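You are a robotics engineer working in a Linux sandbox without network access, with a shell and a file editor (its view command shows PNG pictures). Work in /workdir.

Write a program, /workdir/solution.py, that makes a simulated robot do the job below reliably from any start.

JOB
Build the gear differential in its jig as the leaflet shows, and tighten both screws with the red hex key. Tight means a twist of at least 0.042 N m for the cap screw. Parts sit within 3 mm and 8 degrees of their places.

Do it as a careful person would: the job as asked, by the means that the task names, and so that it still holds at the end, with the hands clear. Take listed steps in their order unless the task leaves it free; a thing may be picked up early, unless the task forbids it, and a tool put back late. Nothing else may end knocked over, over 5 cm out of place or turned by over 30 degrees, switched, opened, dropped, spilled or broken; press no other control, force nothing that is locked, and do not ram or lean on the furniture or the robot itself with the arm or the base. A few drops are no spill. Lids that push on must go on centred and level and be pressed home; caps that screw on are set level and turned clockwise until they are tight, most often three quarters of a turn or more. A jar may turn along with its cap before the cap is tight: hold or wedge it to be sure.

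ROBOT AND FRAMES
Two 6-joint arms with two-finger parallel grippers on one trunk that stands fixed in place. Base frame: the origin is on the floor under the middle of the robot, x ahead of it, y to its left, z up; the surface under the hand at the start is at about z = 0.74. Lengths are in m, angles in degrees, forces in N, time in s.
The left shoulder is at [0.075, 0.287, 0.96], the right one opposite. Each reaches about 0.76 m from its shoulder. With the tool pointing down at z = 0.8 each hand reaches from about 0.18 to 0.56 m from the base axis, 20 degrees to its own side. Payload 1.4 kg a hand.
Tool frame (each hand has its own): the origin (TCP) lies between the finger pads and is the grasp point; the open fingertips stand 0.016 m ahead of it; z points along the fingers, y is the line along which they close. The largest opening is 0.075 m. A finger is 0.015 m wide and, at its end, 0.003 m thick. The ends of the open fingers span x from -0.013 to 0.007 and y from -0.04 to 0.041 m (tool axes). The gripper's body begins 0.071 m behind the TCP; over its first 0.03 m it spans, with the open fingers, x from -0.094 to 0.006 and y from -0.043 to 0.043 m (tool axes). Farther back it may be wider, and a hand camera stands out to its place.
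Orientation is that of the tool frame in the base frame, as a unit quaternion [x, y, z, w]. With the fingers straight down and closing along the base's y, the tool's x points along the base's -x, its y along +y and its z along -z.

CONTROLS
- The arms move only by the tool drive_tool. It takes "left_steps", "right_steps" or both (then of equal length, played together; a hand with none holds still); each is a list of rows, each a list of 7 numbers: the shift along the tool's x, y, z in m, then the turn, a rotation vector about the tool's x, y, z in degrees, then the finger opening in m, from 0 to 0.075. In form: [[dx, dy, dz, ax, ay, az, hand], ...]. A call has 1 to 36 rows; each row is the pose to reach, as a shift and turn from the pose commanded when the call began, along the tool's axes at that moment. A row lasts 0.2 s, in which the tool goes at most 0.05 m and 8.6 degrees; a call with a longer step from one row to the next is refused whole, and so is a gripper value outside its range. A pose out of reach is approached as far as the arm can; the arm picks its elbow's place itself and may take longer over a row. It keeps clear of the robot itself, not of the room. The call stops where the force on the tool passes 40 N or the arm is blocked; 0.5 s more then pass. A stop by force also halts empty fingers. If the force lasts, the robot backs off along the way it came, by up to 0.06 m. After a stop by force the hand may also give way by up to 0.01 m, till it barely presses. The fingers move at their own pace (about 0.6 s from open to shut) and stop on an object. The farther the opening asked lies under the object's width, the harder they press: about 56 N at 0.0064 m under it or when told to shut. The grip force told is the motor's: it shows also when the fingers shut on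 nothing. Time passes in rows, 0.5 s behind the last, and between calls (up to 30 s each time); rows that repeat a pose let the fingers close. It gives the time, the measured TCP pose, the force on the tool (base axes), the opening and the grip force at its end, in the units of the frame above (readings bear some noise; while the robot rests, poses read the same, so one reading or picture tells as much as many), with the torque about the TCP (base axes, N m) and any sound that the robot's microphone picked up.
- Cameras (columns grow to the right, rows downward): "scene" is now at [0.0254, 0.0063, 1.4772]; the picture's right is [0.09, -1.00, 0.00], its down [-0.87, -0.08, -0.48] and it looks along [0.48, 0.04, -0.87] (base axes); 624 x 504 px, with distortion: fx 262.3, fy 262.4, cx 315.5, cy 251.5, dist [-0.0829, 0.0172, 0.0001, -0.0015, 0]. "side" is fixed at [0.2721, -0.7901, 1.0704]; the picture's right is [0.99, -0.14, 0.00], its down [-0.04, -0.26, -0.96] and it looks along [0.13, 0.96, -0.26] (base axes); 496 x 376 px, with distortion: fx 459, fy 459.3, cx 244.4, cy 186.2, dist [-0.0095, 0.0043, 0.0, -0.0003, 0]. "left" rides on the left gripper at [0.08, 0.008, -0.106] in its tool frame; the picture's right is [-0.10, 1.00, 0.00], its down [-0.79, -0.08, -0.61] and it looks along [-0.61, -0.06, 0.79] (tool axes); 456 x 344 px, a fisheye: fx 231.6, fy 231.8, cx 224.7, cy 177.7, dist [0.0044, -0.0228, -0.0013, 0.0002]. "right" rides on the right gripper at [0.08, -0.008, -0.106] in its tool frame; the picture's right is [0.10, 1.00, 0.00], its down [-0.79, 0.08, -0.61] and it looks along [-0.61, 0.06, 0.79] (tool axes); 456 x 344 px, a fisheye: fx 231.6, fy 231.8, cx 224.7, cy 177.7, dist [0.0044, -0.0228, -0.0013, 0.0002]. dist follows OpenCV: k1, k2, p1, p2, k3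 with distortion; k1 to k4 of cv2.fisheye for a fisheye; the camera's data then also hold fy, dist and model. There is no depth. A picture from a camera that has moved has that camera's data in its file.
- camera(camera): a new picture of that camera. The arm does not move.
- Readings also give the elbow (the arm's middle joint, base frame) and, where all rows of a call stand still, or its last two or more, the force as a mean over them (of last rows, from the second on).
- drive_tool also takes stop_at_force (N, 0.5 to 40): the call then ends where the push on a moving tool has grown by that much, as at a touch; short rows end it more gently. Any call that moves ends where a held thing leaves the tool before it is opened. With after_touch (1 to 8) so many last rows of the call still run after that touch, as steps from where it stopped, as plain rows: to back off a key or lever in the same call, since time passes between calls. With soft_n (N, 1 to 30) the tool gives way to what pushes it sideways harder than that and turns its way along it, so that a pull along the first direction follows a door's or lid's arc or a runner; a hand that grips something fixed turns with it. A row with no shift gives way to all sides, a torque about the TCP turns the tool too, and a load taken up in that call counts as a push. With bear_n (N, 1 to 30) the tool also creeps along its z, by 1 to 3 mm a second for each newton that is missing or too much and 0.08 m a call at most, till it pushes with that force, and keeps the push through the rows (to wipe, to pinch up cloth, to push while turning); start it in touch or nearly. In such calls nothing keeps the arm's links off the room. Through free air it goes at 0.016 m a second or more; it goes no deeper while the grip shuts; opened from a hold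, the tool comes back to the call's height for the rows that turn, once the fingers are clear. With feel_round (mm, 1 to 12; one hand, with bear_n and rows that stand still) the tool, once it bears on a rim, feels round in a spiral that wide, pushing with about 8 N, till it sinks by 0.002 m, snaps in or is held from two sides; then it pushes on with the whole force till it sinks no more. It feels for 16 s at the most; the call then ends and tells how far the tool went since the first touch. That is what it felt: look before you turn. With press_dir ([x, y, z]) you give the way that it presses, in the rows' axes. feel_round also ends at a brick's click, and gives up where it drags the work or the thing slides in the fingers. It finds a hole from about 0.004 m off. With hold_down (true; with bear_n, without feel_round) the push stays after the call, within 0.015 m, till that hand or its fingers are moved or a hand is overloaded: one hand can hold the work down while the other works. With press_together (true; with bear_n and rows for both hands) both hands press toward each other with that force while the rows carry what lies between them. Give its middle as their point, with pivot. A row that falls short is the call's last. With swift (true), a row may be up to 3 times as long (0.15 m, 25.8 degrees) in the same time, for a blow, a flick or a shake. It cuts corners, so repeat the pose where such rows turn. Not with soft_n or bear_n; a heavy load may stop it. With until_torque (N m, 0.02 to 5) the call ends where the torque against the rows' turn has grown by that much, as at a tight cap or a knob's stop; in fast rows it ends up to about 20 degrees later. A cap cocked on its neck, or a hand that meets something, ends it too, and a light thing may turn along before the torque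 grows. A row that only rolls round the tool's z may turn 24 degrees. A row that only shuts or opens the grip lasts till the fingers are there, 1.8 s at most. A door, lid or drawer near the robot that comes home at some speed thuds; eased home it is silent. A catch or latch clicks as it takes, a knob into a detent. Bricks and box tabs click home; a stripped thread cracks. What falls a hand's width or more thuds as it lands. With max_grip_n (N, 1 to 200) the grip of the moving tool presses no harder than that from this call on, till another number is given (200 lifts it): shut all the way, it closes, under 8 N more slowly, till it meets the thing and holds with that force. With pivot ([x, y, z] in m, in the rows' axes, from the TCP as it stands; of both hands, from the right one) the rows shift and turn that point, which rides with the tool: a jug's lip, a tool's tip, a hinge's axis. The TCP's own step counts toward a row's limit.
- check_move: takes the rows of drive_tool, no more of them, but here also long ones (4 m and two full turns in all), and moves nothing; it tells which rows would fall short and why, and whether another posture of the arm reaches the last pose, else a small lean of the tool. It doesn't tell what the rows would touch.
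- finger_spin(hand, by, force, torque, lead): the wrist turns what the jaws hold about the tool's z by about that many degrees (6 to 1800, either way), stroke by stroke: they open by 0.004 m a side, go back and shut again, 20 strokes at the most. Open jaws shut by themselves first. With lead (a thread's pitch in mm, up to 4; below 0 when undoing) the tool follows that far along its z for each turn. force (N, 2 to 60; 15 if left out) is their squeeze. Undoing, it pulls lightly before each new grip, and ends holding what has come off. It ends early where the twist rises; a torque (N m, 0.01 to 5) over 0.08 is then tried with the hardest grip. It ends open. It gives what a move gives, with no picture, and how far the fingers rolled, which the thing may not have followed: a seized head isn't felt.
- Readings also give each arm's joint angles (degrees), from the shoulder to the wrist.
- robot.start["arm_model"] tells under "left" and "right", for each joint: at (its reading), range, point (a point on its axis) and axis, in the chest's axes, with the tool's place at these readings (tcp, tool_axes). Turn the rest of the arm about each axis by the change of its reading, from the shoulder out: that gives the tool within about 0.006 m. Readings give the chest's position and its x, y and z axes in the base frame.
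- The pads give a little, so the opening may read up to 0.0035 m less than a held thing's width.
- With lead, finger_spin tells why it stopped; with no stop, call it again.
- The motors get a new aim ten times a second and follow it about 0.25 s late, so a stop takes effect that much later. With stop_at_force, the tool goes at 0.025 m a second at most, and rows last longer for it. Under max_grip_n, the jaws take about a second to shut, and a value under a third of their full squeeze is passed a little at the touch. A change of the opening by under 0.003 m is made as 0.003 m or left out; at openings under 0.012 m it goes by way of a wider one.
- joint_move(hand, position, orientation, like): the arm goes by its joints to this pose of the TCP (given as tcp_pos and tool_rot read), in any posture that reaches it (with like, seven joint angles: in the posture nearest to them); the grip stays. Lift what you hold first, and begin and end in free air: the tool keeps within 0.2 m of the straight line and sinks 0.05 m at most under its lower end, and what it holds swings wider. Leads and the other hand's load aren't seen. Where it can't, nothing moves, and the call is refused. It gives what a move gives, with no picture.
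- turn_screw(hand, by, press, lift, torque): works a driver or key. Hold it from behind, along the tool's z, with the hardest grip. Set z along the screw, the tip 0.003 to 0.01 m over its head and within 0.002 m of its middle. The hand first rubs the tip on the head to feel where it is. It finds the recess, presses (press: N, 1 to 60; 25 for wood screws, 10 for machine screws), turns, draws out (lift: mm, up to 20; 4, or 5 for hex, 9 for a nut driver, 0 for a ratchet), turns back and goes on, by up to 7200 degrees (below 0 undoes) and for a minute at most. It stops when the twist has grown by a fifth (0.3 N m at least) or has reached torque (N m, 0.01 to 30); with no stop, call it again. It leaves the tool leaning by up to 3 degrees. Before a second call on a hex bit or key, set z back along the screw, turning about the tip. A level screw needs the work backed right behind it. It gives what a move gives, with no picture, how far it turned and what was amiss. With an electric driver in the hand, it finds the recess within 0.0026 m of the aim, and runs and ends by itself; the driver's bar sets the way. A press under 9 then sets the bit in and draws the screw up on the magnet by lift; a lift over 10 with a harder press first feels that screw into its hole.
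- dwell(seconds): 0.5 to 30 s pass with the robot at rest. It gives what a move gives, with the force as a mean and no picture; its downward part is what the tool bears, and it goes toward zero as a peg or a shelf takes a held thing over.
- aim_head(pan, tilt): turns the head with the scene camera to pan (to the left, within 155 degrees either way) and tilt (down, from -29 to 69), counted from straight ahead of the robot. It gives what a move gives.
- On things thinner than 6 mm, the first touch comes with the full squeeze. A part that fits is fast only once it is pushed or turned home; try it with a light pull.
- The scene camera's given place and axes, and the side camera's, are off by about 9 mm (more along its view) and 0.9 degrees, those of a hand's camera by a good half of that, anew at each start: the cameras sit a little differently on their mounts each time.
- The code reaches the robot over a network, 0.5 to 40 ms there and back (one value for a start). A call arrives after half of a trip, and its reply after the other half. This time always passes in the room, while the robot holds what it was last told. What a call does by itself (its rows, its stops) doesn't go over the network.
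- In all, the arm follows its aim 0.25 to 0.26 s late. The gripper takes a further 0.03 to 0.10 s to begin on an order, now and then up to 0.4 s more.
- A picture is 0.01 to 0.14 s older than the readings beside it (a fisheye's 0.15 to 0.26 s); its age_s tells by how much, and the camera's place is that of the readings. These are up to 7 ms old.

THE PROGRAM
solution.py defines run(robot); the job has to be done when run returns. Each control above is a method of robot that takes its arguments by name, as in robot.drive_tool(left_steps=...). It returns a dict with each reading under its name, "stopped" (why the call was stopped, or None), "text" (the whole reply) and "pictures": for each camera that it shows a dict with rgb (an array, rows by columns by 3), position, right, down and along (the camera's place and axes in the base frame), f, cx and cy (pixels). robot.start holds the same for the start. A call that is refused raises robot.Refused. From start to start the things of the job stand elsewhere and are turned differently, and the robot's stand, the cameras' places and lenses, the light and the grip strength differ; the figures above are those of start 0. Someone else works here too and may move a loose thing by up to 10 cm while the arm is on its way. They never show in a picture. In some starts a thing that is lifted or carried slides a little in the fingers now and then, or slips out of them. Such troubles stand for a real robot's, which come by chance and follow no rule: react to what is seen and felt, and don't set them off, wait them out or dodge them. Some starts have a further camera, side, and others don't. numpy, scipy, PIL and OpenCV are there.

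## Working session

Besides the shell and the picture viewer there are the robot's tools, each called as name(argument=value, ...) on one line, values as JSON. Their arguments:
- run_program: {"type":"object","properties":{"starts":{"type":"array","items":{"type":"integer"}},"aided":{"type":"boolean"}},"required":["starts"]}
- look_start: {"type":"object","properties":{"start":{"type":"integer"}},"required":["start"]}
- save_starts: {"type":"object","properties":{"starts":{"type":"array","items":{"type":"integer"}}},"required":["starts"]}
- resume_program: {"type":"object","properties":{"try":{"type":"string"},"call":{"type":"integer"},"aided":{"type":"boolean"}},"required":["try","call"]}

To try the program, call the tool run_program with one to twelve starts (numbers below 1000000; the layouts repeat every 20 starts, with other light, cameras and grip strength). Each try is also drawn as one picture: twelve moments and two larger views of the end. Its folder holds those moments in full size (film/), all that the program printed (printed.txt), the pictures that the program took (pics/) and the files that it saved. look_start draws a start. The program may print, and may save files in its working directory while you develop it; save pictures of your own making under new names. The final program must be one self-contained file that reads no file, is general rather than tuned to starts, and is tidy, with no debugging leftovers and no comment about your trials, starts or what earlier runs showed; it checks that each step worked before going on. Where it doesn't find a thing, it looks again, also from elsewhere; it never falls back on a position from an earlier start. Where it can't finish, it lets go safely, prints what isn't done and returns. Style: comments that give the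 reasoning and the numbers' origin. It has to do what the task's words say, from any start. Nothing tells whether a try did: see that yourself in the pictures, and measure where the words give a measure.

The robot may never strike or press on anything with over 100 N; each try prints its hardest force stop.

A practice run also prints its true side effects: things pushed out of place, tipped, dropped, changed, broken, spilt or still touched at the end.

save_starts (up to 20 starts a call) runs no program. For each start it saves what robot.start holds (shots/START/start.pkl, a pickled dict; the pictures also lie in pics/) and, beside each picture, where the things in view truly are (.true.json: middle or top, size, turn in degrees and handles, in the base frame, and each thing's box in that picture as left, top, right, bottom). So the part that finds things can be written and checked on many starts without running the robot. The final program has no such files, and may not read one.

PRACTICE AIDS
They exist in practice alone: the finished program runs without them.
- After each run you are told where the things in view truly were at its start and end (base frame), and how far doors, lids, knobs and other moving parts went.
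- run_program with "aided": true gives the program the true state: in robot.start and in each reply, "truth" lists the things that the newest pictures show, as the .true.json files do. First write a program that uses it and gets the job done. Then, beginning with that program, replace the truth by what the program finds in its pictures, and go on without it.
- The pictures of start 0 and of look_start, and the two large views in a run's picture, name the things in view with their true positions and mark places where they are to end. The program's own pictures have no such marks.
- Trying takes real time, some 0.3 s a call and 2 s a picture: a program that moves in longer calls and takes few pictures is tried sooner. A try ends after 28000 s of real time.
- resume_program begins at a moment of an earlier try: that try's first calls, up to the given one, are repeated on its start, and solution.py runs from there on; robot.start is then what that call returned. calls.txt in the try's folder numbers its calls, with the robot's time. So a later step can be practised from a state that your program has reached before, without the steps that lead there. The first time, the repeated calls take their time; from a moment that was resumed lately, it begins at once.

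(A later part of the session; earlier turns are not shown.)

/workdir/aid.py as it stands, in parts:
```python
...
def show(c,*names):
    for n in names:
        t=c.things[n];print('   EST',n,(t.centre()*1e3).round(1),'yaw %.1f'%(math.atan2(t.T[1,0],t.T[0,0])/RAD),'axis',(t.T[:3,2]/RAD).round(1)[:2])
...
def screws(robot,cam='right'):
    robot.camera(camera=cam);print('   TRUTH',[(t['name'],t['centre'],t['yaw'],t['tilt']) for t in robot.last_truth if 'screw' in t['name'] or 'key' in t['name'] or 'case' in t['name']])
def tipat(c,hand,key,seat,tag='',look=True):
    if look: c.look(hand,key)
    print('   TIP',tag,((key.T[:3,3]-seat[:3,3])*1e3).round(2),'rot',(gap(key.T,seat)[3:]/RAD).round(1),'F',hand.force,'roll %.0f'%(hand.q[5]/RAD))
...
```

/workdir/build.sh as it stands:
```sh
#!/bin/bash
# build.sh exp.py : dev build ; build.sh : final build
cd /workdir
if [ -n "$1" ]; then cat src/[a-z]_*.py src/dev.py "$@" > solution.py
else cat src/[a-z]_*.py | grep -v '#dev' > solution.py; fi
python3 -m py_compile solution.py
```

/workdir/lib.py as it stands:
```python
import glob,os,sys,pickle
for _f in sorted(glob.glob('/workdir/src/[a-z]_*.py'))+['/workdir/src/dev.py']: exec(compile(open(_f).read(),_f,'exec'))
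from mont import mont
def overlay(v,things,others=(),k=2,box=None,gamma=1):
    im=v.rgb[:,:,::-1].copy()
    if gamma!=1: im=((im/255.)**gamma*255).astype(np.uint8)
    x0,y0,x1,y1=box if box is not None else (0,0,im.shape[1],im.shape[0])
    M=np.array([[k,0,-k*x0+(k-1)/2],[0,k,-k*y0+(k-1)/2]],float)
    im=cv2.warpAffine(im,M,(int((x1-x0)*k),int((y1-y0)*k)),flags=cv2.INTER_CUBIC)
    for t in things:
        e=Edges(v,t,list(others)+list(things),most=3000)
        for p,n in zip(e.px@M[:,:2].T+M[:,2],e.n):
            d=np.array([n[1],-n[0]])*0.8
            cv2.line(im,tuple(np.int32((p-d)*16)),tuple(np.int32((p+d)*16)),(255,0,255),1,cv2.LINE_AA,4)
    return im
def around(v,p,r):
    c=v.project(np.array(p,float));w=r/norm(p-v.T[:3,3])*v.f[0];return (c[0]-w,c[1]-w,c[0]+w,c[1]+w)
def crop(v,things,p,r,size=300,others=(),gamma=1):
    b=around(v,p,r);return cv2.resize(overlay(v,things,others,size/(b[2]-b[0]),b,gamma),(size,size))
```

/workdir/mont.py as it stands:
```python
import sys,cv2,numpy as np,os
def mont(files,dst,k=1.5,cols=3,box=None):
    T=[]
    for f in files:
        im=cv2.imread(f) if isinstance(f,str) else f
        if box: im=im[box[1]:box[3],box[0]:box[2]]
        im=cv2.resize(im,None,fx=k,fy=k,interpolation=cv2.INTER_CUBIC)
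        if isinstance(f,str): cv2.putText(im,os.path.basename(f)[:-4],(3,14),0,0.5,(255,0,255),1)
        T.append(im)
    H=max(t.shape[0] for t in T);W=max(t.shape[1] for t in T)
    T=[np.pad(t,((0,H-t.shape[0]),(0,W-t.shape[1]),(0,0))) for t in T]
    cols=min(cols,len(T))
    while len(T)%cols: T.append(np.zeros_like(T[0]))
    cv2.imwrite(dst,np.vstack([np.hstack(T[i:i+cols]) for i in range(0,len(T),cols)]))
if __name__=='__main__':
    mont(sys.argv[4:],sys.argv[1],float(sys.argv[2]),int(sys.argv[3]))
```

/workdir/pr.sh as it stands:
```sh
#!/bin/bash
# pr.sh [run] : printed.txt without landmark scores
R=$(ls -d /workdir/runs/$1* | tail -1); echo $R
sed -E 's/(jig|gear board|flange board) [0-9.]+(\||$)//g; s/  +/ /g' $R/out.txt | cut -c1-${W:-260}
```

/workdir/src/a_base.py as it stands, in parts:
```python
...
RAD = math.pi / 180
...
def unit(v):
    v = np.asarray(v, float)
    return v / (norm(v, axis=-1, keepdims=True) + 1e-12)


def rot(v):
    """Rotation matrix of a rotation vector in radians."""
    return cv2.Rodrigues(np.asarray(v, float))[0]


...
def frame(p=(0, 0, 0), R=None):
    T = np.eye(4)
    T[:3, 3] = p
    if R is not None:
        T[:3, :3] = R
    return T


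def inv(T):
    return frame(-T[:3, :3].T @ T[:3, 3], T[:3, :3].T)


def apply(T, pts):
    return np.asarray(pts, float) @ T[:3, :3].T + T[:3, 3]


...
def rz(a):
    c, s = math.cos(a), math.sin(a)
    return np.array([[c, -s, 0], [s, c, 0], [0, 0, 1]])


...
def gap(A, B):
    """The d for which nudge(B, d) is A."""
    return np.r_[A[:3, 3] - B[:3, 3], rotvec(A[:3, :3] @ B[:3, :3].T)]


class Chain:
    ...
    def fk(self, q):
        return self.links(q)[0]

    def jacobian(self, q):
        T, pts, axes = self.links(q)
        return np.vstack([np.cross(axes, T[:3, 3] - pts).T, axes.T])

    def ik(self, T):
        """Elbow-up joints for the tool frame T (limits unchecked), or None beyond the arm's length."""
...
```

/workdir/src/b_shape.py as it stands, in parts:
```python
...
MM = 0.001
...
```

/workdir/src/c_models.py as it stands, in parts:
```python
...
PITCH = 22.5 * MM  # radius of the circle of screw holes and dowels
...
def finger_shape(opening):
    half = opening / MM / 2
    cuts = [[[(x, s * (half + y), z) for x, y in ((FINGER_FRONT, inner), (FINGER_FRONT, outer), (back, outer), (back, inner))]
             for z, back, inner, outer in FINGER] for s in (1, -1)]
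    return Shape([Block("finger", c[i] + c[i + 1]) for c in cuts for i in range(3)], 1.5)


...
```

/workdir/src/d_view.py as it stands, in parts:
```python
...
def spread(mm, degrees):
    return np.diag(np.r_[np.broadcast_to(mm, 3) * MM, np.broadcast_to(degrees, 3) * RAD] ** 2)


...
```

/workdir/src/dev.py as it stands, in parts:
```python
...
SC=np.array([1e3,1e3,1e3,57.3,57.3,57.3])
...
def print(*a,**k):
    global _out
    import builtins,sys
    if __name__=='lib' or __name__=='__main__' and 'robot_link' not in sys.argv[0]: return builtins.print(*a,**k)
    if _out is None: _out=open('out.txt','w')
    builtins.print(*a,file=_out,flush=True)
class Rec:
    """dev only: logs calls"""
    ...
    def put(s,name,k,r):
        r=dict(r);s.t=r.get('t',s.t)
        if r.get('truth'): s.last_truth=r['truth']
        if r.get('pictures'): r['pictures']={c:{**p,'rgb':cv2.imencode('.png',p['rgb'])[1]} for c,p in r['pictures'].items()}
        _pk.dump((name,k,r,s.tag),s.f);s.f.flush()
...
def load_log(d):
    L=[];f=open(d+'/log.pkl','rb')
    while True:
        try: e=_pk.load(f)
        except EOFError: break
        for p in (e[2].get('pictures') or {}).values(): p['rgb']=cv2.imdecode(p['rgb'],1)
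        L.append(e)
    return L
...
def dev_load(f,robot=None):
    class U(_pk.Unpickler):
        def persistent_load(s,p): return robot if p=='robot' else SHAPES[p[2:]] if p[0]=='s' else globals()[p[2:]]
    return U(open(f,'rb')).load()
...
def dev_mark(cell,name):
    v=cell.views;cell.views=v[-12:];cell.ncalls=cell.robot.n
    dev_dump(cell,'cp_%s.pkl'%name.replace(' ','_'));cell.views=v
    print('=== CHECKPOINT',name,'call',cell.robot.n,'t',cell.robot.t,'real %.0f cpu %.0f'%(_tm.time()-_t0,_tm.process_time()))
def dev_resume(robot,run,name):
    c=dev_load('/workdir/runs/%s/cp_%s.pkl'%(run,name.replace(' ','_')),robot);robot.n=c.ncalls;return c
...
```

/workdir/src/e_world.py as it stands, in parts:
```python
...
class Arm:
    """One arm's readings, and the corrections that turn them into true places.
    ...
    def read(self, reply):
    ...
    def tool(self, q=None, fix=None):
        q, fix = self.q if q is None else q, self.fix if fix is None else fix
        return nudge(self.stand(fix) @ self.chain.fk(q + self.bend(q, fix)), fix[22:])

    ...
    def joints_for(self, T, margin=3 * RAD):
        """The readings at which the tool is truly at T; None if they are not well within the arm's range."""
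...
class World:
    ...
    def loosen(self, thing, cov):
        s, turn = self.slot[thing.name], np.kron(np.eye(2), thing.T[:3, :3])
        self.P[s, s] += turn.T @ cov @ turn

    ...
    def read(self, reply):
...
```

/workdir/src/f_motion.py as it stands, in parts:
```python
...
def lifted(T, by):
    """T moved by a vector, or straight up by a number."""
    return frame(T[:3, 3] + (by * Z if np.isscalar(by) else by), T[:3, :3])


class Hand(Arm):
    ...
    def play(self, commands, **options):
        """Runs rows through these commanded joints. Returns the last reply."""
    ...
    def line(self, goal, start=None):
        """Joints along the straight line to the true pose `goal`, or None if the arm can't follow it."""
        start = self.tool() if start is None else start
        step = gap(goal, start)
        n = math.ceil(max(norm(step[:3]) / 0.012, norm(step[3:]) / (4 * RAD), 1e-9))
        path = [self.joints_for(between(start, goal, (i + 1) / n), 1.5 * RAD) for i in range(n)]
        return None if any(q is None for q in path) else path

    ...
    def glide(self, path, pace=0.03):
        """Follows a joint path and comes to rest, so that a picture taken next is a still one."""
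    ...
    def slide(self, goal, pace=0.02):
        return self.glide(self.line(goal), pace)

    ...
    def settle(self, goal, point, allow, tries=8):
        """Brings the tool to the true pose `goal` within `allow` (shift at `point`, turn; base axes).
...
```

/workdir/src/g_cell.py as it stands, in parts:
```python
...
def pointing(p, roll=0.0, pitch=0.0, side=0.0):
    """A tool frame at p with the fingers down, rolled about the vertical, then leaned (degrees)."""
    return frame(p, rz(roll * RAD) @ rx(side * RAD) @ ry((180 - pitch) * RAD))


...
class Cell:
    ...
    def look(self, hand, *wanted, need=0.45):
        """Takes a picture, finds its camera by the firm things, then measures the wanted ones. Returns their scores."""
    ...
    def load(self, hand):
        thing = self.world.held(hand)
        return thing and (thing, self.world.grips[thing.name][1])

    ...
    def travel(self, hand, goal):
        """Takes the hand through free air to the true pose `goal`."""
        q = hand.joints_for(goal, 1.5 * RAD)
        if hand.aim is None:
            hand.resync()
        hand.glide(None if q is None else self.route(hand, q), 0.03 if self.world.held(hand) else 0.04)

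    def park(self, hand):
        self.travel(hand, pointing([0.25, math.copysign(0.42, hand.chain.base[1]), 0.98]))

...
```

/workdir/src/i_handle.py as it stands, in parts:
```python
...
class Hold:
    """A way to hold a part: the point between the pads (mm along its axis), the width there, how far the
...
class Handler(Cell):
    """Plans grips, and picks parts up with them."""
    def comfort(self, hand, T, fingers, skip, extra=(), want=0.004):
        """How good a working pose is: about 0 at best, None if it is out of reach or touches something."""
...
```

```bash
cd /workdir && W=500 ./pr.sh 021 | grep -v '^left_\|^chest\|^head\| look'
```

```text
/workdir/runs/021_start1
 TRUTH [('differential case', [0.355, 0.02, 0.791], 90.0, 0), ('cap screw', [0.355, 0.042, 0.815], -150.0, 0), ('cap screw', [0.293, -0.259, 0.757], -130.0, 0), ('red hex key', [0.397, -0.229, 0.795], -85.0, 0)]
 settle 4 [ 0.41 0.02 -0.38 -1.51 -1.65 -0.75]
 [325 finger_spin] the grip shut on nothing | t: 497.7 ; fingers rolled: 137.0 ; strokes: 2 ; stopped: the grip shut on nothing
['fingers rolled: 137.0', 'strokes: 2', 'stopped: the grip shut on nothing']
 POS [-5.2 -0.9 17.8 1.3 2.9 26.9] [ 53.471 49.574 62.89 69.21 -4.089 -61.6 ] 0.0
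 TRUTH [('differential case', [0.355, 0.02, 0.791], 89.0, 0), ('cap screw', [0.355, 0.042, 0.814], 89.0, 0), ('cap screw', [0.293, -0.259, 0.757], -130.0, 0), ('red hex key', [0.397, -0.229, 0.795], -85.0, 0)]
=== CHECKPOINT spun0 call 326 t 497.7 real 102 cpu 1
 [327 finger_spin] the jaws are shut, and hold nothing | t: 499.9 ; fingers rolled: 0.0 ; strokes: 0 ; stopped: the jaws are shut, and hold nothing
['fingers rolled: 0.0', 'strokes: 0', 'stopped: the jaws are shut, and hold nothing']
 POS [-5.3 -1. 17.8 1.3 2.9 26.9] [ 53.475 49.58 62.902 69.218 -4.084 -61.598] 0.0
 TRUTH [('differential case', [0.355, 0.02, 0.791], 89.0, 0), ('cap screw', [0.355, 0.042, 0.814], 89.0, 0), ('cap screw', [0.293, -0.259, 0.757], -130.0, 0), ('red hex key', [0.397, -0.229, 0.795], -85.0, 0)]
=== CHECKPOINT spun1 call 328 t 499.9 real 104 cpu 1
 [329 finger_spin] the jaws are shut, and hold nothing | t: 501.9 ; fingers rolled: 0.0 ; strokes: 0 ; stopped: the jaws are shut, and hold nothing
['fingers rolled: 0.0', 'strokes: 0', 'stopped: the jaws are shut, and hold nothing']
 POS [-5.4 -1. 17.6 1.3 2.9 26.9] [ 53.483 49.56 62.965 69.189 -4.086 -61.602] 0.0
 TRUTH [('differential case', [0.355, 0.02, 0.791], 89.0, 0), ('cap screw', [0.355, 0.042, 0.814], 89.0, 0), ('cap screw', [0.293, -0.259, 0.757], -130.0, 0), ('red hex key', [0.397, -0.229, 0.795], -85.0, 0)]
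=== CHECKPOINT spun2 call 330 t 501.9 real 105 cpu 1
```

```bash
cd /workdir && cat > exp10.py <<'E'
def run(robot):
    robot=Rec(robot);c=dev_resume(robot,'017_start1','felt');case=c.things['case']
    C=lambda z,x=0:case.T@frame([x,0,z*MM])
    hand=c.right;thing=c.things['first screw'];seat=C(37.5,PITCH)
    hand.grip(.012);thing.T=seat;c.world.put(thing,spread(.3,1));hand.slide(lifted(hand.tool(),.04),.01);c.look(hand)
    key=c.things['key'];hold=Hold(86,13.2,20,200)
    grip=max((hold.frame(t,15) for t in(0,180)),key=lambda g:c.comfort(hand,key.T@g,(finger_shape(.03),),('key',)) or -99)
    def goal(back=0.0): return lifted(key.T@grip,back*unit(Z-(key.T@grip)[:3,2]))
    hand.jaws=.03;c.travel(hand,goal(.05));c.look(hand,key);hand.slide(goal(.03));c.look(hand,key);hand.slide(goal(.002),.008);c.look(hand)
    hand.settle(goal(),apply(key.T,.086*Z),np.array((.7,.7,1,1,1,1.5))/SC);c.look(hand)
    hand.grip(0);c.world.loosen(key,spread([.7,.7,.01],[.7,.7,2]));c.look(hand,key);show(c,'key');print(key.T[:3,3],hand.opening)
    c.world.put(key,spread([.6,.6,.3],.5),hand)
    hand.slide(lifted(hand.tool(),.06),.01);c.look(hand,key);screws(robot);show(c,'key');dev_mark(c,'key held')
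    top=C(37.5+18,PITCH)[:3,3]
    pose=lambda a,z:frame(top+z*Z,rz(a*RAD))@inv(c.world.grips['key'][1])
    ok=[a for a in range(-180,540,5) if hand.joints_for(pose(a,0),6*RAD) is not None];print(ok)
    runs=[[a for i,a in v] for k,v in itertools.groupby(enumerate(ok),lambda e:e[1]-5*e[0])];r=max(runs,key=len);mid=(r[0]+r[-1])/2
    a0=mid+95;c.travel(hand,pose(a0,.03));c.look(hand);hand.slide(pose(a0,.004));c.a0=a0;c.top=top;dev_mark(c,'over')
    for n in range(3):
        seat=frame(top,rz(a0*RAD))
        for i in range(2):
            c.look(hand);hand.settle(pose(a0,.002),top+.002*Z,np.array((.3,.3,1,1,1,4))/SC,5)
        tipat(c,hand,key,seat,'settled',False)
        hand.slide(pose(a0,-.003),.003);c.look(hand);tipat(c,hand,key,seat,'down',False)
        for a in (30,70,130,190):
            r=hand.slide(pose(a0-a,-.006),.035);c.look(hand);tipat(c,hand,key,seat,'%d %s'%(a,r['right_wrist_torque']),False)
        hand.glide(hand.line(pose(a0-187,.005)),.005);hand.slide(pose(a0,.005),.035);screws(robot);screws(robot,'scene')
        dev_mark(c,'stroke%d'%n)
E
./build.sh aid.py exp10.py
```

```text
(no output)
```

resume_program(try="017_start1", call=316, aided=true)

```text
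start 1: the program crashed; ended at 476 s after 44 calls; force stops 0; side effects: dif key is still touched; picture: runs/022_start1/film.png
truly, at the start (base frame, m): differential case middle [0.245, 0.128, 0.762], turned 81.0 degrees; sun gear middle [0.364, 0.384, 0.759], turned 28.0 degrees; planet cross middle [0.46, 0.142, 0.748], turned 54.0 degrees; sun gear middle [0.41, 0.285, 0.767], turned -90.0 degrees; gasket middle [0.29, -0.144, 0.758], turned -85.0 degrees; ring gear middle [0.461, -0.132, 0.75], turned 102.0 degrees; hub bearing middle [0.283, -0.215, 0.76], turned -85.0 degrees; drive cup middle [0.27, 0.192, 0.759], turned 57.0 degrees; cap screw middle [0.36, -0.135, 0.757], turned -175.0 degrees; cap screw middle [0.293, -0.259, 0.757], turned -130.0 degrees; red hex key middle [0.397, -0.229, 0.795], turned -85.0 degrees; flange board middle [0.339, -0.186, 0.762], turned -85.0 degrees; differential jig middle [0.355, 0.02, 0.761], turned -90.0 degrees; gear board middle [0.355, 0.23, 0.759], turned -90.0 degrees
truly, at the end (base frame, m): differential case middle [0.355, 0.02, 0.791], turned 90.0 degrees; sun gear middle [0.344, 0.464, 0.75], turned 25.0 degrees; sun gear middle [0.355, 0.021, 0.823], turned -137.0 degrees; ring gear middle [0.355, 0.021, 0.819], turned 90.0 degrees; hub bearing middle [0.283, -0.215, 0.76], turned -85.0 degrees; drive cup middle [0.27, 0.192, 0.759], turned 57.0 degrees; cap screw middle [0.355, 0.043, 0.814], turned 54.0 degrees; cap screw middle [0.293, -0.259, 0.757], turned -130.0 degrees; red hex key middle [0.355, 0.041, 0.877], turned 136.0 degrees; differential jig middle [0.355, 0.02, 0.761], turned -90.0 degrees; gear board middle [0.355, 0.23, 0.759], turned -90.0 degrees; flange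 board middle [0.339, -0.186, 0.762], turned -85.0 degrees; differential leaflet middle [0.681, 0.074, 0.873], turned -104.0 degrees
Traceback (most recent call last):
  File "solution.py", line 1437, in run
    hand.glide(hand.line(pose(a0-187,.005)),.005);hand.slide(pose(a0,.005),.035);screws(robot);screws(robot,'scene')
                                                  ~~~~~~~~~~^^^^^^^^^^^^^^^^^^^^
  File "solution.py", line 950, in slide
    return self.glide(self.line(goal), pace)
           ~~~~~~~~~~^^^^^^^^^^^^^^^^^^^^^^^
  File "solution.py", line 936, in glide
    raise Trouble(f"the {self.name} arm can't reach there")
<run_path>.Trouble: the right arm can't reach there
```

```bash
cd /workdir && W=300 ./pr.sh 022 | grep -v '^left_\|^chest\|^head'
```

```text
/workdir/runs/022_start1
 look 319 right ring 0.64|case 0.31
 look 322 right key 0.79 [ 0.4 1.3 -1.9 -0.5 -0.1 -0.2] v3.2 m4
 look 324 right key 0.82 [-0. 0.7 -1.2 -0.3 -0.1 -0.2] v1.1 m2
 look 326 right 
 settle 2 [-0.02 0.47 0.07 0.26 -0.12 -0.33]
 look 329 right 
 look 331 right key 0.41 [-0.1 0.2 -0.1 -0.1 0. 0.4] v2.6 m0
 EST key [ 397.6 -228.5 794. ] yaw -85.3 axis [-0.2 0.6]
[ 0.398 -0.229 0.747] 0.013
 look 333 right key 0.60 [-0.3 0.4 -0.3 -0. 0.1 0. ] v1.6 m1
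 TRUTH [('differential case', [0.355, 0.02, 0.791], 90.0, 0), ('cap screw', [0.293, -0.259, 0.757], -130.0, 0), ('red hex key', [0.394, -0.23, 0.852], -85.0, 1)]
 EST key [ 394.2 -228.9 851. ] yaw -85.2 axis [0.7 0.8]
=== CHECKPOINT key held call 334 t 437.3 real 51 cpu 2
[-180, -175, -170, -165, -160, -155, -150, -145, -140, -135, -130, -125, -120, -115, -110, -105, -100, -95, -90, -85, -80, -75, -70, -65, -60, -55, -50, -45, -40, -35, -30, -25, 120, 125, 130, 135, 140, 145, 150, 155, 160, 165, 170, 175, 180, 185, 190, 195, 200, 205, 210, 215, 220, 225, 230, 235, 24
 look 336 right ring 0.64
=== CHECKPOINT over call 337 t 443.9 real 58 cpu 3
 look 338 right ring 0.67|case 0.35
 settle 4 [-1.5 -2.71 -0.03 -0.92 0.55 0.25]
 look 344 right ring 0.65|case 0.31
 settle 4 [-0.01 0.02 1.01 -0.34 0.23 1.98]
 TIP settled [-0.27 0.15 0.9 ] rot [ 0.3 -0.2 -1.9] F [-0.3 -0.2 -0.7] roll -91
 look 351 right ring 0.65|case 0.34
 TIP down [ 0.34 -0. -1.55] rot [ 0.2 -0.2 -0.2] F [-0.1 -0.3 -0.2] roll -93
 look 353 right ring 0.63|case 0.27
 TIP 30 [0.02, -0.02, -0.02] [ 0.35 -0.36 -4.17] rot [ 0.2 -0.4 -29.9] F [-0.7 1. -0.7] roll -62
 look 355 right ring 0.54|case 0.42
 TIP 70 [-0.04, 0.03, 0.0] [ 0.3 -0.55 -3.92] rot [ -0.2 -0.2 -69.7] F [0.9 1.4 2.2] roll -22
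 look 357 right ring 0.64|case 0.80
 TIP 130 [-0.02, -0.01, 0.0] [-0.95 -0.23 -4.13] rot [ 0.4 -0.3 -130. ] F [-1.3 -0.8 0.7] roll 36
 look 359 right ring 0.70
 TIP 190 [0.04, 0.0, -0.02] [-0.9 0.24 -4.36] rot [ -0.2 -0.2 170.1] F [ 0.2 -0.4 0.3] roll 97
```

```bash
cd /workdir && cat > exp10.py <<'E'
def run(robot):
    robot=Rec(robot);c=dev_resume(robot,'022_start1','over');hand=c.right;key=c.things['key'];a0=c.a0;top=c.top.copy()
    pose=lambda a,z:frame(top+z*Z,rz(a*RAD))@inv(c.world.grips['key'][1])
    arc=lambda a,b,z:[hand.joints_for(pose(t,z),1.5*RAD) for t in np.linspace(a,b,2+int(abs(a-b)/4))]
    for n in range(14):
        seat=frame(top,rz(a0*RAD))
        for i in range(2):
            c.look(hand);hand.settle(pose(a0,.002),top+.002*Z,np.array((.3,.3,1,1,1,4))/SC,5)
        tipat(c,hand,key,seat,'settled',False)
        hand.slide(pose(a0,-.004),.003);tipat(c,hand,key,seat,'down',False);b=0
        for a in (30,70,110,150,190):
            r=hand.glide(arc(a0-b,a0-a,-.007),.035);b=a;tipat(c,hand,key,frame(top,rz((a0-a)*RAD)),'%d %s'%(a,r['right_wrist_torque']),False)
        c.look(hand);tipat(c,hand,key,frame(top,rz((a0-a)*RAD)),'end',False)
        top[2]+=.6*(key.T[2,3]+.003-top[2])
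        hand.glide(hand.line(pose(a0-187,.006)),.005);hand.glide(arc(a0-187,a0,.006),.035);screws(robot,'scene')
        dev_mark(c,'stroke%d'%n)
E
./build.sh aid.py exp10.py
```

```text
(no output)
```

resume_program(try="022_start1", call=337, aided=true)

```text
start 1: the program ran to its end; ended at 970 s after 278 calls; force stops 0; side effects: dif key is still touched; picture: runs/023_start1/film.png
truly, at the start (base frame, m): differential case middle [0.245, 0.128, 0.762], turned 81.0 degrees; sun gear middle [0.364, 0.384, 0.759], turned 28.0 degrees; planet cross middle [0.46, 0.142, 0.748], turned 54.0 degrees; sun gear middle [0.41, 0.285, 0.767], turned -90.0 degrees; gasket middle [0.29, -0.144, 0.758], turned -85.0 degrees; ring gear middle [0.461, -0.132, 0.75], turned 102.0 degrees; hub bearing middle [0.283, -0.215, 0.76], turned -85.0 degrees; drive cup middle [0.27, 0.192, 0.759], turned 57.0 degrees; cap screw middle [0.36, -0.135, 0.757], turned -175.0 degrees; cap screw middle [0.293, -0.259, 0.757], turned -130.0 degrees; red hex key middle [0.397, -0.229, 0.795], turned -85.0 degrees; flange board middle [0.339, -0.186, 0.762], turned -85.0 degrees; differential jig middle [0.355, 0.02, 0.761], turned -90.0 degrees; gear board middle [0.355, 0.23, 0.759], turned -90.0 degrees
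truly, at the end (base frame, m): differential case middle [0.355, 0.02, 0.791], turned 90.0 degrees; sun gear middle [0.344, 0.464, 0.75], turned 25.0 degrees; sun gear middle [0.355, 0.021, 0.823], turned -138.0 degrees; ring gear middle [0.355, 0.021, 0.819], turned 90.0 degrees; hub bearing middle [0.283, -0.215, 0.76], turned -85.0 degrees; drive cup middle [0.27, 0.192, 0.759], turned 57.0 degrees; cap screw middle [0.355, 0.042, 0.811], turned -6.0 degrees; cap screw middle [0.293, -0.259, 0.757], turned -130.0 degrees; red hex key middle [0.358, 0.04, 0.878], turned -38.0 degrees; differential jig middle [0.355, 0.02, 0.761], turned -90.0 degrees; gear board middle [0.355, 0.23, 0.759], turned -90.0 degrees; flange board middle [0.339, -0.186, 0.762], turned -85.0 degrees; differential leaflet middle [0.681, 0.074, 0.873], turned -104.0 degrees
```

```bash
cd /workdir && W=200 ./pr.sh 023 | grep -v '^left_\|^chest\|^head\| look\|settle [0-9]' | sed "s/('differential case', \[0.355, 0.02, 0.791\], 90.0, 0), //; s/('cap screw', \[0.293, -0.259, 0.757\], -130.0, 0), //"
```

```text
/workdir/runs/023_start1
 TIP settled [-0.07 0.18 1.15] rot [ 0.5 -0.3 -0.1] F [0.6 0.7 0.3] roll -93
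 TIP down [-0.94 0.02 -1.85] rot [ 0.2 -0.1 -0.1] F [-0.8 -0.4 0.3] roll -93
 TIP 30 [-0.01, 0.03, 0.05] [-0.63 0.84 -1.76] rot [ 0.3 -0.1 0. ] F [0.4 1. 3.2] roll -62
 TIP 70 [0.01, -0.01, 0.02] [ 0.01 1.05 -1.55] rot [ 0.3 -0.2 0.1] F [-0.5 0.4 3.2] roll -22
 TIP 110 [-0.01, 0.01, 0.0] [ 0.29 -0.78 -4.36] rot [-0.1 -0.3 0.3] F [-1.6 -1.9 0.2] roll 16
 TIP 150 [0.0, -0.03, 0.0] [ 0.36 -0.55 -4.31] rot [-0.1 -0.4 0.1] F [-1.6 -1.7 -1.2] roll 56
 TIP 190 [0.0, -0.01, 0.03] [ 0.36 -0.52 -4.63] rot [ 0.1 -0.2 0.3] F [-1.6 -0.9 -0.5] roll 97
 TIP end [-0.74 0.23 -4.35] rot [ 0.2 -0.2 0.4] F [-1.6 -0.9 -0.5] roll 97
 TRUTH [('cap screw', [0.355, 0.042, 0.814], 54.0, 0), ('red hex key', [0.356, 0.039, 0.875], -3
=== CHECKPOINT stroke0 call 358 t 482.2 real 101 cpu 2
 TIP settled [ 0.18 -0.21 0.71] rot [0.4 0.1 4.9] F [0.3 0.1 1.1] roll -98
 TIP down [-1.34 -0.09 -1.2 ] rot [ 0.3 -0. -0.1] F [-0.7 -0.3 1.6] roll -93
 TIP 30 [-0.03, 0.04, 0.02] [-1.8 0.46 -1.32] rot [ 0.5 -0. 0. ] F [-0.8 -0.5 1.3] roll -62
 TIP 70 [-0.02, -0.01, 0.02] [ 0.67 0.83 -1.4 ] rot [ 0.5 -0.5 0.1] F [-1.4 -2. 0.9] roll -22
 TIP 110 [-0.04, 0.02, 0.02] [ 2.13 1.21 -1.41] rot [ 0.4 -0.6 0.1] F [-0.3 0.9 3.1] roll 17
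 TIP 150 [0.03, -0.01, 0.02] [ 1.91 1.23 -1.45] rot [ 0.4 -0.6 0.3] F [-0.5 -0.5 1.8] roll 56
 TIP 190 [0.02, 0.0, -0.02] [ 1.04 1.34 -1.61] rot [ 0.4 -0.6 -0. ] F [-2.2 -2.1 -0.9] roll 97
 TIP end [ 0.99 1.63 -1.41] rot [ 0.5 -0.7 -0.1] F [-2.2 -2.1 -0.9] roll 97
 TRUTH [('cap screw', [0.355, 0.042, 0.814], -82.0, 0), ('red hex key', [0.356, 0.039, 0.875], -
=== CHECKPOINT stroke1 call 380 t 523.7 real 159 cpu 3
 TIP settled [-0.12 -0.1 1.89] rot [0.3 0.1 1.5] F [ 0.1 0.7 -0.5] roll -95
 TIP down [-1.84 -1.22 -2.68] rot [-0.2 0.3 -0.2] F [1. 0.8 2.9] roll -93
 TIP 30 [0.01, 0.03, -0.03] [-3.06 -0.31 -2.22] rot [ 0.2 0.3 -0.2] F [0.4 1.2 1.2] roll -62
 TIP 70 [0.01, 0.02, -0.01] [ 0.3 1.99 -2.37] rot [ 0.6 -0.1 0. ] F [-0.3 -0.5 0.6] roll -22
 TIP 110 [0.01, 0.03, 0.05] [ 1.05 1.52 -2.52] rot [ 0.4 -0.5 0.1] F [-0.3 0.1 0.6] roll 17
 TIP 150 [-0.02, 0.0, 0.01] [ 1.49 0.31 -2.6 ] rot [ 0.3 -0.4 0.1] F [0.8 1.7 1.9] roll 56
 TIP 190 [0.02, -0.02, -0.02] [ 0.85 -0.06 -4.9 ] rot [-0.1 -0.2 0.2] F [ 0.2 -0.1 0.9] roll 97
 TIP end [-0.69 -0.19 -5.14] rot [-0.2 -0.1 0.2] F [ 0.2 -0.1 0.9] roll 97
 TRUTH [('cap screw', [0.355, 0.042, 0.814], 165.0, 0), ('red hex key', [0.355, 0.039, 0.877], -
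=== CHECKPOINT stroke2 call 395 t 554.8 real 204 cpu 3
 TIP settled [-0.1 0.14 2.35] rot [0. 0.2 2.3] F [-0.9 -0.9 -0.3] roll -95
 TIP down [-1.36 -0.97 -1.47] rot [ 0.1 0.1 -0.4] F [-1. -0.9 -0.6] roll -93
 TIP 30 [-0.01, 0.04, -0.01] [-2.36 0.11 -1.47] rot [ 0.4 0.1 -0.1] F [-0.5 -1.6 1.5] roll -62
 TIP 70 [-0.03, -0.01, 0.01] [-0.19 0.17 -3.83] rot [ 0.1 -0.1 -0.1] F [0.9 0.5 3.3] roll -22
 TIP 110 [-0.01, 0.01, 0.02] [ 0.46 -0.84 -3.87] rot [-0. -0.2 0.1] F [-1.2 -1.9 0.4] roll 17
 TIP 150 [0.02, 0.02, 0.0] [ 0.7 -0.68 -4.18] rot [ 0.1 -0.4 0.1] F [-1.1 -0.9 0. ] roll 56
 TIP 190 [-0.02, 0.01, -0.02] [ 0.7 -0.62 -4.29] rot [ 0. -0.3 0. ] F [-0.8 -1.5 -1. ] roll 97
 TIP end [-0.41 -0.35 -4.18] rot [ 0.1 -0.3 0.1] F [-0.8 -1.5 -1. ] roll 97
 TRUTH [('red hex key', [0.355, 0.039, 0.875], -38.0, 0)]
=== CHECKPOINT stroke3 call 412 t 588.5 real 251 cpu 4
 TIP settled [-0.83 0.01 0.33] rot [-0.3 -0. 3.1] F [-1.1 -0.1 -0.2] roll -96
 TIP down [ 0.55 0.49 -3.39] rot [-0.1 -0.1 -0.3] F [-0.1 0.1 0.5] roll -93
 TIP 30 [-0.04, -0.04, 0.0] [ 0.39 0.67 -3.54] rot [ 0.2 -0.3 0.1] F [ 1.6 -0.2 1.9] roll -62
 TIP 70 [0.02, 0.0, 0.01] [ 0.72 -0.02 -3.3 ] rot [ 0.2 -0.5 0.1] F [0.4 0.8 2.1] roll -22
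 TIP 110 [-0.02, 0.01, 0.0] [ 1.11 -0.4 -3.52] rot [ 0. -0.3 0.1] F [-0.9 0. 0.6] roll 17
 TIP 150 [0.0, -0.03, 0.02] [ 1.11 -0.26 -3.61] rot [ 0.1 -0.5 0.1] F [-1.4 -0.8 0. ] roll 56
 TIP 190 [-0.01, -0.02, 0.01] [ 0.78 0.49 -3.75] rot [-0.2 -0.2 0. ] F [0.9 0. 0.9] roll 97
 TIP end [-0.53 -0.03 -3.84] rot [-0.2 -0.1 0.1] F [0.9 0. 0.9] roll 97
 TRUTH [('red hex key', [0.357, 0.039, 0.878], -38.0, 0)]
=== CHECKPOINT stroke4 call 434 t 628.6 real 305 cpu 5
 TIP settled [-0.07 -0.13 2.45] rot [0.3 0.5 1.9] F [-0.9 -0.7 -1.2] roll -95
 TIP down [-2.15 -1.3 -0.92] rot [-0.1 0.2 -0.4] F [0.7 1.4 3.5] roll -93
 TIP 30 [-0.01, 0.03, 0.01] [-3.28 -0.6 -1.38] rot [ 0.2 0.4 -0.3] F [-0.7 -1.9 2.2] roll -62
 TIP 70 [-0.01, 0.06, 0.0] [-2.69 0.95 -1.35] rot [0.6 0.2 0.3] F [-0.8 -1.7 3.2] roll -22
 TIP 110 [-0.01, 0.0, 0.02] [ 2.18 0.44 -1.27] rot [ 0.4 -0.7 0.3] F [-0.5 -0.1 0.9] roll 16
 TIP 150 [0.0, 0.01, 0.01] [ 0.35 0.13 -1.29] rot [ 0.3 -0.4 0.3] F [-1.4 -2.2 -0.3] roll 56
 TIP 190 [0.0, 0.0, 0.01] [ 0.05 0.54 -1.38] rot [ 0.3 -0.3 0.1] F [-0.5 -0.9 -0.4] roll 97
 TIP end [-1.23 1.08 -1.28] rot [ 0.4 -0.3 0.1] F [-0.5 -0.9 -0.4] roll 97
 TRUTH [('red hex key', [0.357, 0.039, 0.877], -37.0, 0)]
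=== CHECKPOINT stroke5 call 456 t 669.8 real 355 cpu 6
 TIP settled [-0. 0.21 2.69] rot [0. 0.5 2. ] F [-0.4 -0.7 -1.1] roll -95
 TIP down [-2.32 -0.11 -2.32] rot [ 0.1 0.4 -0.1] F [-0.5 -0.2 1.1] roll -93
 TIP 30 [-0.02, 0.0, -0.02] [-2.16 1.29 -2.5 ] rot [0.5 0.2 0.1] F [-1.7 -1.2 0.7] roll -62
 TIP 70 [0.02, 0.02, 0.02] [-0.51 2.18 -2.36] rot [ 0.6 -0.1 0.1] F [-1.8 0. 1.9] roll -22
 TIP 110 [-0.02, -0.01, 0.02] [ 1.08 1.42 -2.7 ] rot [ 0.3 -0.5 0.1] F [1. 0. 0.8] roll 17
 TIP 150 [-0.02, 0.0, 0.01] [ 0.35 0.22 -2.33] rot [ 0.2 -0.4 0.1] F [0.2 0.1 1.4] roll 56
 TIP 190 [-0.04, 0.03, 0.01] [-1.21 1.25 -2.61] rot [ 0.3 -0.2 0.1] F [-1.2 -1. 0.1] roll 97
 TIP end [-2.05 1.16 -2.48] rot [ 0.3 -0.1 0.1] F [-1.2 -1. 0.1] roll 97
 TRUTH [('red hex key', [0.357, 0.04, 0.877], -38.0, 0)]
=== CHECKPOINT stroke6 call 475 t 705.9 real 400 cpu 7
 TIP settled [ 0.06 -0.13 1.86] rot [0.2 0.2 1.8] F [ 1.3 -0.3 -0.7] roll -95
 TIP down [-1.24 -2.34 -2.74] rot [-0.4 0.3 -0.4] F [1.4 0.8 2.1] roll -93
 TIP 30 [-0.04, -0.01, 0.0] [-1.98 -0.79 -2.96] rot [ 0.1 0.3 -0.2] F [0.3 0.7 1.7] roll -62
 TIP 70 [0.01, 0.01, 0.01] [-2.32 0.25 -3.04] rot [0.3 0.2 0.1] F [-2.4 -1.9 0.3] roll -22
 TIP 110 [-0.03, 0.02, -0.04] [-0.76 -0.7 -2.96] rot [-0.1 -0.2 0.1] F [0.1 0. 0.7] roll 17
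 TIP 150 [0.0, -0.03, 0.02] [-0.43 -0.58 -3.22] rot [ 0.1 -0.3 0.2] F [-2.3 -1.3 0.8] roll 56
 TIP 190 [-0.02, -0.03, 0.0] [-0.17 1.06 -3.4 ] rot [ 0.3 -0.2 0.1] F [-1.9 -1.7 -0.6] roll 97
 TIP end [-0.99 1.69 -3.16] rot [ 0.4 -0.2 0.2] F [-1.9 -1.7 -0.6] roll 97
 TRUTH [('red hex key', [0.356, 0.039, 0.877], -37.0, 0)]
=== CHECKPOINT stroke7 call 490 t 737.0 real 447 cpu 8
 TIP settled [-0.07 0.12 3.27] rot [-0.3 -0.2 2. ] F [ 0.8 -0.4 0.2] roll -95
 TIP down [-1.02 -1.43 -3.06] rot [-0.3 0.3 -0.2] F [-0.2 -1.1 -0.1] roll -93
 TIP 30 [-0.06, 0.02, -0.01] [-1.19 -0.34 -3.12] rot [ 0.3 -0. 0. ] F [-0.9 -0.2 1.6] roll -62
 TIP 70 [0.0, 0.03, -0.02] [ 2.61 0.21 -3.02] rot [ 0.2 -0.8 0.1] F [-0.8 -1.3 0.6] roll -22
 TIP 110 [0.01, -0.05, -0.05] [ 1.08 -0.48 -4.26] rot [ 0. -0.4 0. ] F [-1.9 -0.5 0.5] roll 17
 TIP 150 [-0.02, -0.02, 0.07] [ 0.97 -0.48 -4.69] rot [-0. -0.7 0.1] F [-0.4 -0.5 -1.2] roll 56
 TIP 190 [-0.01, 0.04, 0.04] [ 1.42 -0.63 -4.89] rot [-0.2 -0.3 -0. ] F [-0.4 0.1 0.7] roll 97
 TIP end [ 0.18 -0.92 -4.82] rot [-0.3 -0.2 0.1] F [-0.4 0.1 0.7] roll 97
 TRUTH [('cap screw', [0.355, 0.042, 0.812], 116.0, 0), ('red hex key', [0.356, 0.039, 0.879], -
=== CHECKPOINT stroke8 call 512 t 777.0 real 505 cpu 9
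 TIP settled [-0.1 -0.07 2.3 ] rot [0.3 0.2 2.7] F [-0.3 0.2 -0.4] roll -96
 TIP down [-0.76 0.08 -1.93] rot [ 0.2 0.3 -0.3] F [1.2 1.5 2.5] roll -93
 TIP 30 [-0.05, 0.03, 0.01] [-0.58 0.31 -1.92] rot [ 0.2 0.3 -0.3] F [-0.4 0.8 2.3] roll -62
 TIP 70 [0.04, 0.0, 0.02] [ 0.85 0.95 -4.16] rot [ 0.2 -0.1 0.1] F [ 0.5 0.4 -0.2] roll -22
 TIP 110 [-0.02, 0.02, 0.04] [ 1.28 0.43 -4.63] rot [-0. -0.2 -0. ] F [0.7 0.1 1.3] roll 17
 TIP 150 [-0.01, 0.0, -0.02] [ 1.64 -0.23 -4.86] rot [-0.1 -0.4 0.1] F [-0.9 -1.1 -1.3] roll 56
 TIP 190 [0.01, 0.0, 0.01] [ 0.92 -0.41 -4.96] rot [-0. -0.3 0.1] F [ 0.6 -0.8 -0.7] roll 97
 TIP end [ 0.35 -0.72 -4.85] rot [ 0. -0.4 0.1] F [ 0.6 -0.8 -0.7] roll 97
 TRUTH [('cap screw', [0.355, 0.042, 0.812], -66.0, 0), ('red hex key', [0.357, 0.038, 0.877], -
=== CHECKPOINT stroke9 call 529 t 810.8 real 556 cpu 9
 TIP settled [-0.14 0.28 0.87] rot [0. 0.4 4.1] F [-1. -0.7 -0.3] roll -97
 TIP down [-0.26 -0.35 -1.63] rot [ 0.1 0.2 -0.4] F [-0.3 0.3 0.7] roll -93
 TIP 30 [-0.02, 0.04, 0.0] [-0.68 0.09 -1.2 ] rot [ 0.3 0.2 -0.2] F [-0.6 0.3 3.1] roll -62
 TIP 70 [-0.08, 0.04, 0.05] [-0.79 0.03 -1.5 ] rot [0.2 0.1 0.2] F [0.2 1.3 4.8] roll -22
 TIP 110 [0.01, 0.02, 0.03] [-0.41 0.39 -1.6 ] rot [ 0.1 -0.2 0.3] F [1.4 0.3 1. ] roll 17
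 TIP 150 [-0.02, -0.02, 0.04] [ 0.98 -0.6 -2.71] rot [-0.1 -0.3 0.3] F [-0.6 -0.5 -0.4] roll 56
 TIP 190 [0.0, -0.01, -0.04] [ 0.96 -1.34 -4.42] rot [-0. -0.3 -0.2] F [-2.2 -2.6 -1.6] roll 97
 TIP end [ 0.33 -1.07 -4.1 ] rot [ 0. -0.4 -0.1] F [-2.2 -2.6 -1.6] roll 97
 TRUTH [('cap screw', [0.355, 0.042, 0.812], 175.0, 0), ('red hex key', [0.356, 0.037, 0.876], -
=== CHECKPOINT stroke10 call 551 t 851.6 real 613 cpu 10
 TIP settled [ 0.05 -0.18 2.49] rot [0.3 0.3 2.7] F [-2.1 -1.7 -0.4] roll -96
 TIP down [-0.77 -0.01 -1.19] rot [ 0.1 -0. -0.4] F [0.4 1.5 3.4] roll -92
 TIP 30 [-0.04, 0.01, -0.01] [-0.82 -0.07 -1.13] rot [ 0.2 0.1 -0.1] F [-0.4 0.3 3.1] roll -62
 TIP 70 [-0.04, 0.04, -0.04] [-0.63 0.55 -1. ] rot [ 0.3 -0. 0.1] F [ 1. -0.2 3.7] roll -22
 TIP 110 [-0.01, -0.02, 0.01] [ 0.37 0.43 -1.3 ] rot [ 0.2 -0.3 0.2] F [-0.2 -1.1 1.3] roll 17
 TIP 150 [-0.01, 0.01, 0.01] [ 0.91 0.77 -1.34] rot [ 0.2 -0.4 0.1] F [-0.9 0.2 1.7] roll 56
 TIP 190 [-0.06, 0.02, 0.01] [ 1.04 0.84 -1.5 ] rot [ 0.3 -0.4 0.1] F [-0.4 0.4 0.9] roll 97
 TIP end [-0.29 0.62 -1.14] rot [ 0.3 -0.4 0.3] F [-0.4 0.4 0.9] roll 97
 TRUTH [('red hex key', [0.357, 0.039, 0.876], -38.0, 1)]
=== CHECKPOINT stroke11 call 571 t 889.5 real 671 cpu 11
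 TIP settled [-0.02 0.11 0.92] rot [-0. 0.5 0.4] F [-0.1 0.4 0.4] roll -94
 TIP down [-1.34 -0.24 -2.14] rot [ 0.2 0.3 -0.1] F [2. 1.1 3.9] roll -93
 TIP 30 [-0.04, -0.01, 0.03] [-1.64 0.12 -2.58] rot [ 0.3 0.2 -0.1] F [-1.5 -0.7 1.7] roll -62
 TIP 70 [-0.03, 0.02, -0.02] [-1.34 0.78 -2.34] rot [ 0.5 -0. 0.1] F [-0.1 -0.1 2.7] roll -22
 TIP 110 [-0.03, 0.01, 0.01] [ 1.06 0.22 -3.45] rot [ 0.1 -0.4 0.2] F [-0.8 -0.2 0. ] roll 17
 TIP 150 [0.01, -0.01, 0.0] [ 1.82 -0.64 -4.92] rot [-0.1 -0.6 0.2] F [-0.8 0. 0.4] roll 56
 TIP 190 [-0.01, 0.05, 0.0] [ 1.02 -0.83 -5.14] rot [-0.1 -0.3 0.1] F [-0.4 -1.2 -0.4] roll 97
 TIP end [ 0.62 -1.14 -4.99] rot [-0.1 -0.4 0.2] F [-0.4 -1.2 -0.4] roll 97
 TRUTH [('differential case', [0.355, 0.019, 0.793], 90.0, 5), ('cap screw', [0.355, 0.039, 0.816], 102.0, 5), ('red hex key', [0.356, 0.039, 0.87], -
=== CHECKPOINT stroke12 call 593 t 928.3 real 743 cpu 12
 TIP settled [-0.21 -0.02 0.85] rot [0.5 0.5 6. ] F [ 0. -0.1 0.1] roll -99
 TIP down [-0.25 0.35 -1.03] rot [ 0.2 0. -0.1] F [0.2 0.1 3.1] roll -93
 TIP 30 [-0.01, 0.01, 0.03] [-0.04 0.07 -1.28] rot [ 0.4 -0.1 -0.1] F [-0.4 -0.5 2.1] roll -62
 TIP 70 [-0.01, 0.02, -0.01] [-0.27 0.81 -1.48] rot [ 0.4 -0.2 0. ] F [-1.5 -1.4 1.9] roll -22
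 TIP 110 [-0.03, 0.01, -0.03] [ 0.36 -0.41 -1.38] rot [ 0.1 -0.2 0.2] F [ 0.1 -1.4 1. ] roll 17
 TIP 150 [-0.02, 0.05, 0.01] [ 1.06 1.31 -1.45] rot [ 0.4 -0.4 0.3] F [0.8 0.1 2. ] roll 56
 TIP 190 [0.01, -0.01, 0.01] [ 0.98 2.47 -1.61] rot [ 0.4 -0.3 0.1] F [-1.3 -1.5 0.6] roll 97
 TIP end [-0.34 2.62 -1.23] rot [ 0.5 -0.3 0.3] F [-1.3 -1.5 0.6] roll 97
 TRUTH [('red hex key', [0.358, 0.04, 0.878], -38.0, 1)]
=== CHECKPOINT stroke13 call 615 t 970.3 real 815 cpu 13
```

```bash
cd /workdir && cat > t10.py <<'E'
from lib import *
def data(d,h,cp=None):
    L=load_log(d);st=pickle.load(open('shots/1/start.pkl','rb'));a=Arm(st,h);aim=None;out=[]
    if cp: aim=getattr(dev_load(cp),h).aim
    for name,k,r,_ in L:
        if name=='joint_move' and k['hand']==h: aim=frame(k['position'],Rotation.from_quat(k['orientation']).as_matrix())
        if name=='drive_tool' and h+'_steps' in k and aim is not None:
            row=np.array(k[h+'_steps'][-1]);aim=aim@frame(row[:3],rot(row[3:6]*RAD))
            if r['stopped'] or 'out of reach' in r['text'] or 'bear_n' in k: aim=None;continue
            a.read(r);qc=a.chain.ik(aim)
            if qc is None: continue
            w=np.r_[r.get(h+'_mean force',r[h+'_ft_force']),r[h+'_wrist_torque']]
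            out.append((qc-a.q,-a.chain.jacobian(a.q).T@w,a.q))
    return [np.array(x) for x in zip(*out)]
for d,h,cp in(('runs/023_start1','right','runs/022_start1/cp_over.pkl'),('runs/016_start1','right','runs/014_start1/cp_ring.pkl'),('runs/010_start1','left',None),('runs/012_start22','left',None),('runs/012_start27','right',None)):
    dq,tau,q=data(d,h,cp);print(d,len(dq))
    for j in range(6):
        A=np.c_[dq[:,j]/RAD,np.ones(len(dq))];s=np.linalg.lstsq(A,tau[:,j],rcond=None)[0];res=tau[:,j]-A@s
        print('  j',j,'K %.3f Nm/deg off %.2f res %.3f  dq std %.2f range %.1f %.1f  +-%.3f'%(s[0],s[1],res.std(),A[:,0].std(),A[:,0].min(),A[:,0].max(),res.std()/A[:,0].std()/len(dq)**.5))
E
python3 t10.py
```

```text
runs/023_start1 222
  j 0 K -0.151 Nm/deg off -0.03 res 0.239  dq std 0.07 range -0.2 0.2  +-0.246
  j 1 K 0.698 Nm/deg off -0.02 res 0.482  dq std 0.33 range -0.7 0.9  +-0.099
  j 2 K 0.451 Nm/deg off -0.03 res 0.495  dq std 0.27 range -1.1 1.2  +-0.121
  j 3 K -0.014 Nm/deg off -0.08 res 0.313  dq std 0.26 range -1.0 0.7  +-0.080
  j 4 K 0.051 Nm/deg off 0.01 res 0.093  dq std 0.17 range -0.6 0.6  +-0.037
  j 5 K 0.016 Nm/deg off 0.00 res 0.057  dq std 0.15 range -0.4 0.4  +-0.026
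runs/016_start1 47
  j 0 K -0.170 Nm/deg off 0.02 res 0.214  dq std 0.09 range -0.3 0.2  +-0.351
  j 1 K 0.625 Nm/deg off 0.19 res 0.521  dq std 0.39 range -0.7 1.0  +-0.193
  j 2 K 0.550 Nm/deg off 0.17 res 0.396  dq std 0.34 range -1.1 0.5  +-0.171
  j 3 K 0.030 Nm/deg off -0.01 res 0.255  dq std 0.39 range -1.3 0.6  +-0.095
  j 4 K 0.089 Nm/deg off 0.00 res 0.098  dq std 0.14 range -0.4 0.2  +-0.100
  j 5 K -0.008 Nm/deg off -0.00 res 0.046  dq std 0.12 range -0.3 0.2  +-0.055
runs/010_start1 35
  j 0 K -0.157 Nm/deg off -0.06 res 0.176  dq std 0.11 range -0.2 0.3  +-0.267
  j 1 K -0.058 Nm/deg off -0.17 res 0.314  dq std 0.46 range -1.1 1.3  +-0.115
  j 2 K 0.714 Nm/deg off -0.07 res 0.390  dq std 0.24 range -1.0 0.4  +-0.274
  j 3 K -0.047 Nm/deg off -0.00 res 0.270  dq std 0.25 range -0.4 0.7  +-0.185
  j 4 K 0.046 Nm/deg off 0.04 res 0.080  dq std 0.20 range -0.7 0.6  +-0.070
  j 5 K 0.014 Nm/deg off -0.01 res 0.031  dq std 0.09 range -0.2 0.2  +-0.061
runs/012_start22 7
  j 0 K 0.054 Nm/deg off -0.07 res 0.218  dq std 0.15 range -0.2 0.3  +-0.544
  j 1 K -0.009 Nm/deg off -0.08 res 0.208  dq std 0.34 range -0.5 0.6  +-0.230
  j 2 K 0.710 Nm/deg off -0.07 res 0.274  dq std 0.24 range -0.5 0.4  +-0.427
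  j 3 K -0.576 Nm/deg off 0.08 res 0.243  dq std 0.20 range -0.2 0.5  +-0.460
  j 4 K 0.051 Nm/deg off 0.06 res 0.111  dq std 0.13 range -0.4 0.0  +-0.328
  j 5 K 0.146 Nm/deg off 0.00 res 0.022  dq std 0.15 range -0.2 0.2  +-0.057
runs/012_start27 7
  j 0 K 0.153 Nm/deg off -0.06 res 0.173  dq std 0.20 range -0.3 0.3  +-0.321
  j 1 K -0.083 Nm/deg off -0.12 res 0.219  dq std 0.33 range -0.3 0.5  +-0.253
  j 2 K 0.919 Nm/deg off 0.05 res 0.215  dq std 0.28 range -0.7 0.2  +-0.292
  j 3 K 0.333 Nm/deg off -0.13 res 0.191  dq std 0.22 range -0.1 0.5  +-0.329
  j 4 K -0.296 Nm/deg off 0.07 res 0.037  dq std 0.21 range -0.1 0.6  +-0.067
  j 5 K -0.044 Nm/deg off -0.01 res 0.025  dq std 0.17 range -0.4 0.1  +-0.054
```

```bash
cd /workdir
cat > exp11.py <<'E'
def run(robot):
    robot=Rec(robot);c=Handler(robot);hand=c.right
    c.park(c.left);hand.jaws=0
    c.travel(hand,pointing([.3,-.42,.8]));hand.slide(pointing([.3,-.42,.765]))
    hand.slide(pointing([.3,-.42,.745]),.004);q0=hand.q.copy();T0=hand.chain.fk(q0);data=[]
    K=np.array([80,80,80,10,10,10.]);J=hand.chain.jacobian(q0)
    for F in([0,0,-8],[0,0,-16],[6,0,-20],[-6,0,-20],[10,0,-20],[-10,0,-20],[0,0,-20],[0,6,-20],[0,-6,-20],[0,9,-20],[0,-9,-20],[0,0,-20],[0,0,-10]):
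        qc=q0+J[:3].T@np.array(F,float)/K
        r=hand.play([qc]*8);w=np.r_[r.get('right_mean force',r['right_ft_force']),r['right_wrist_torque']];tau=-hand.chain.jacobian(hand.q).T@w
        print(F,w[:3],'moved',(gap(hand.chain.fk(hand.q),T0)*SC).round(1),'dq',((qc-hand.q)/RAD).round(1),'tau',tau.round(2));data.append((qc-hand.q,tau))
    dq,tau=map(np.array,zip(*data))
    for j in range(6): print(j,np.polyfit(dq[:,j],tau[:,j],1))
    hand.play([q0]*3)
E
./build.sh aid.py exp11.py
```

```text
(no output)
```

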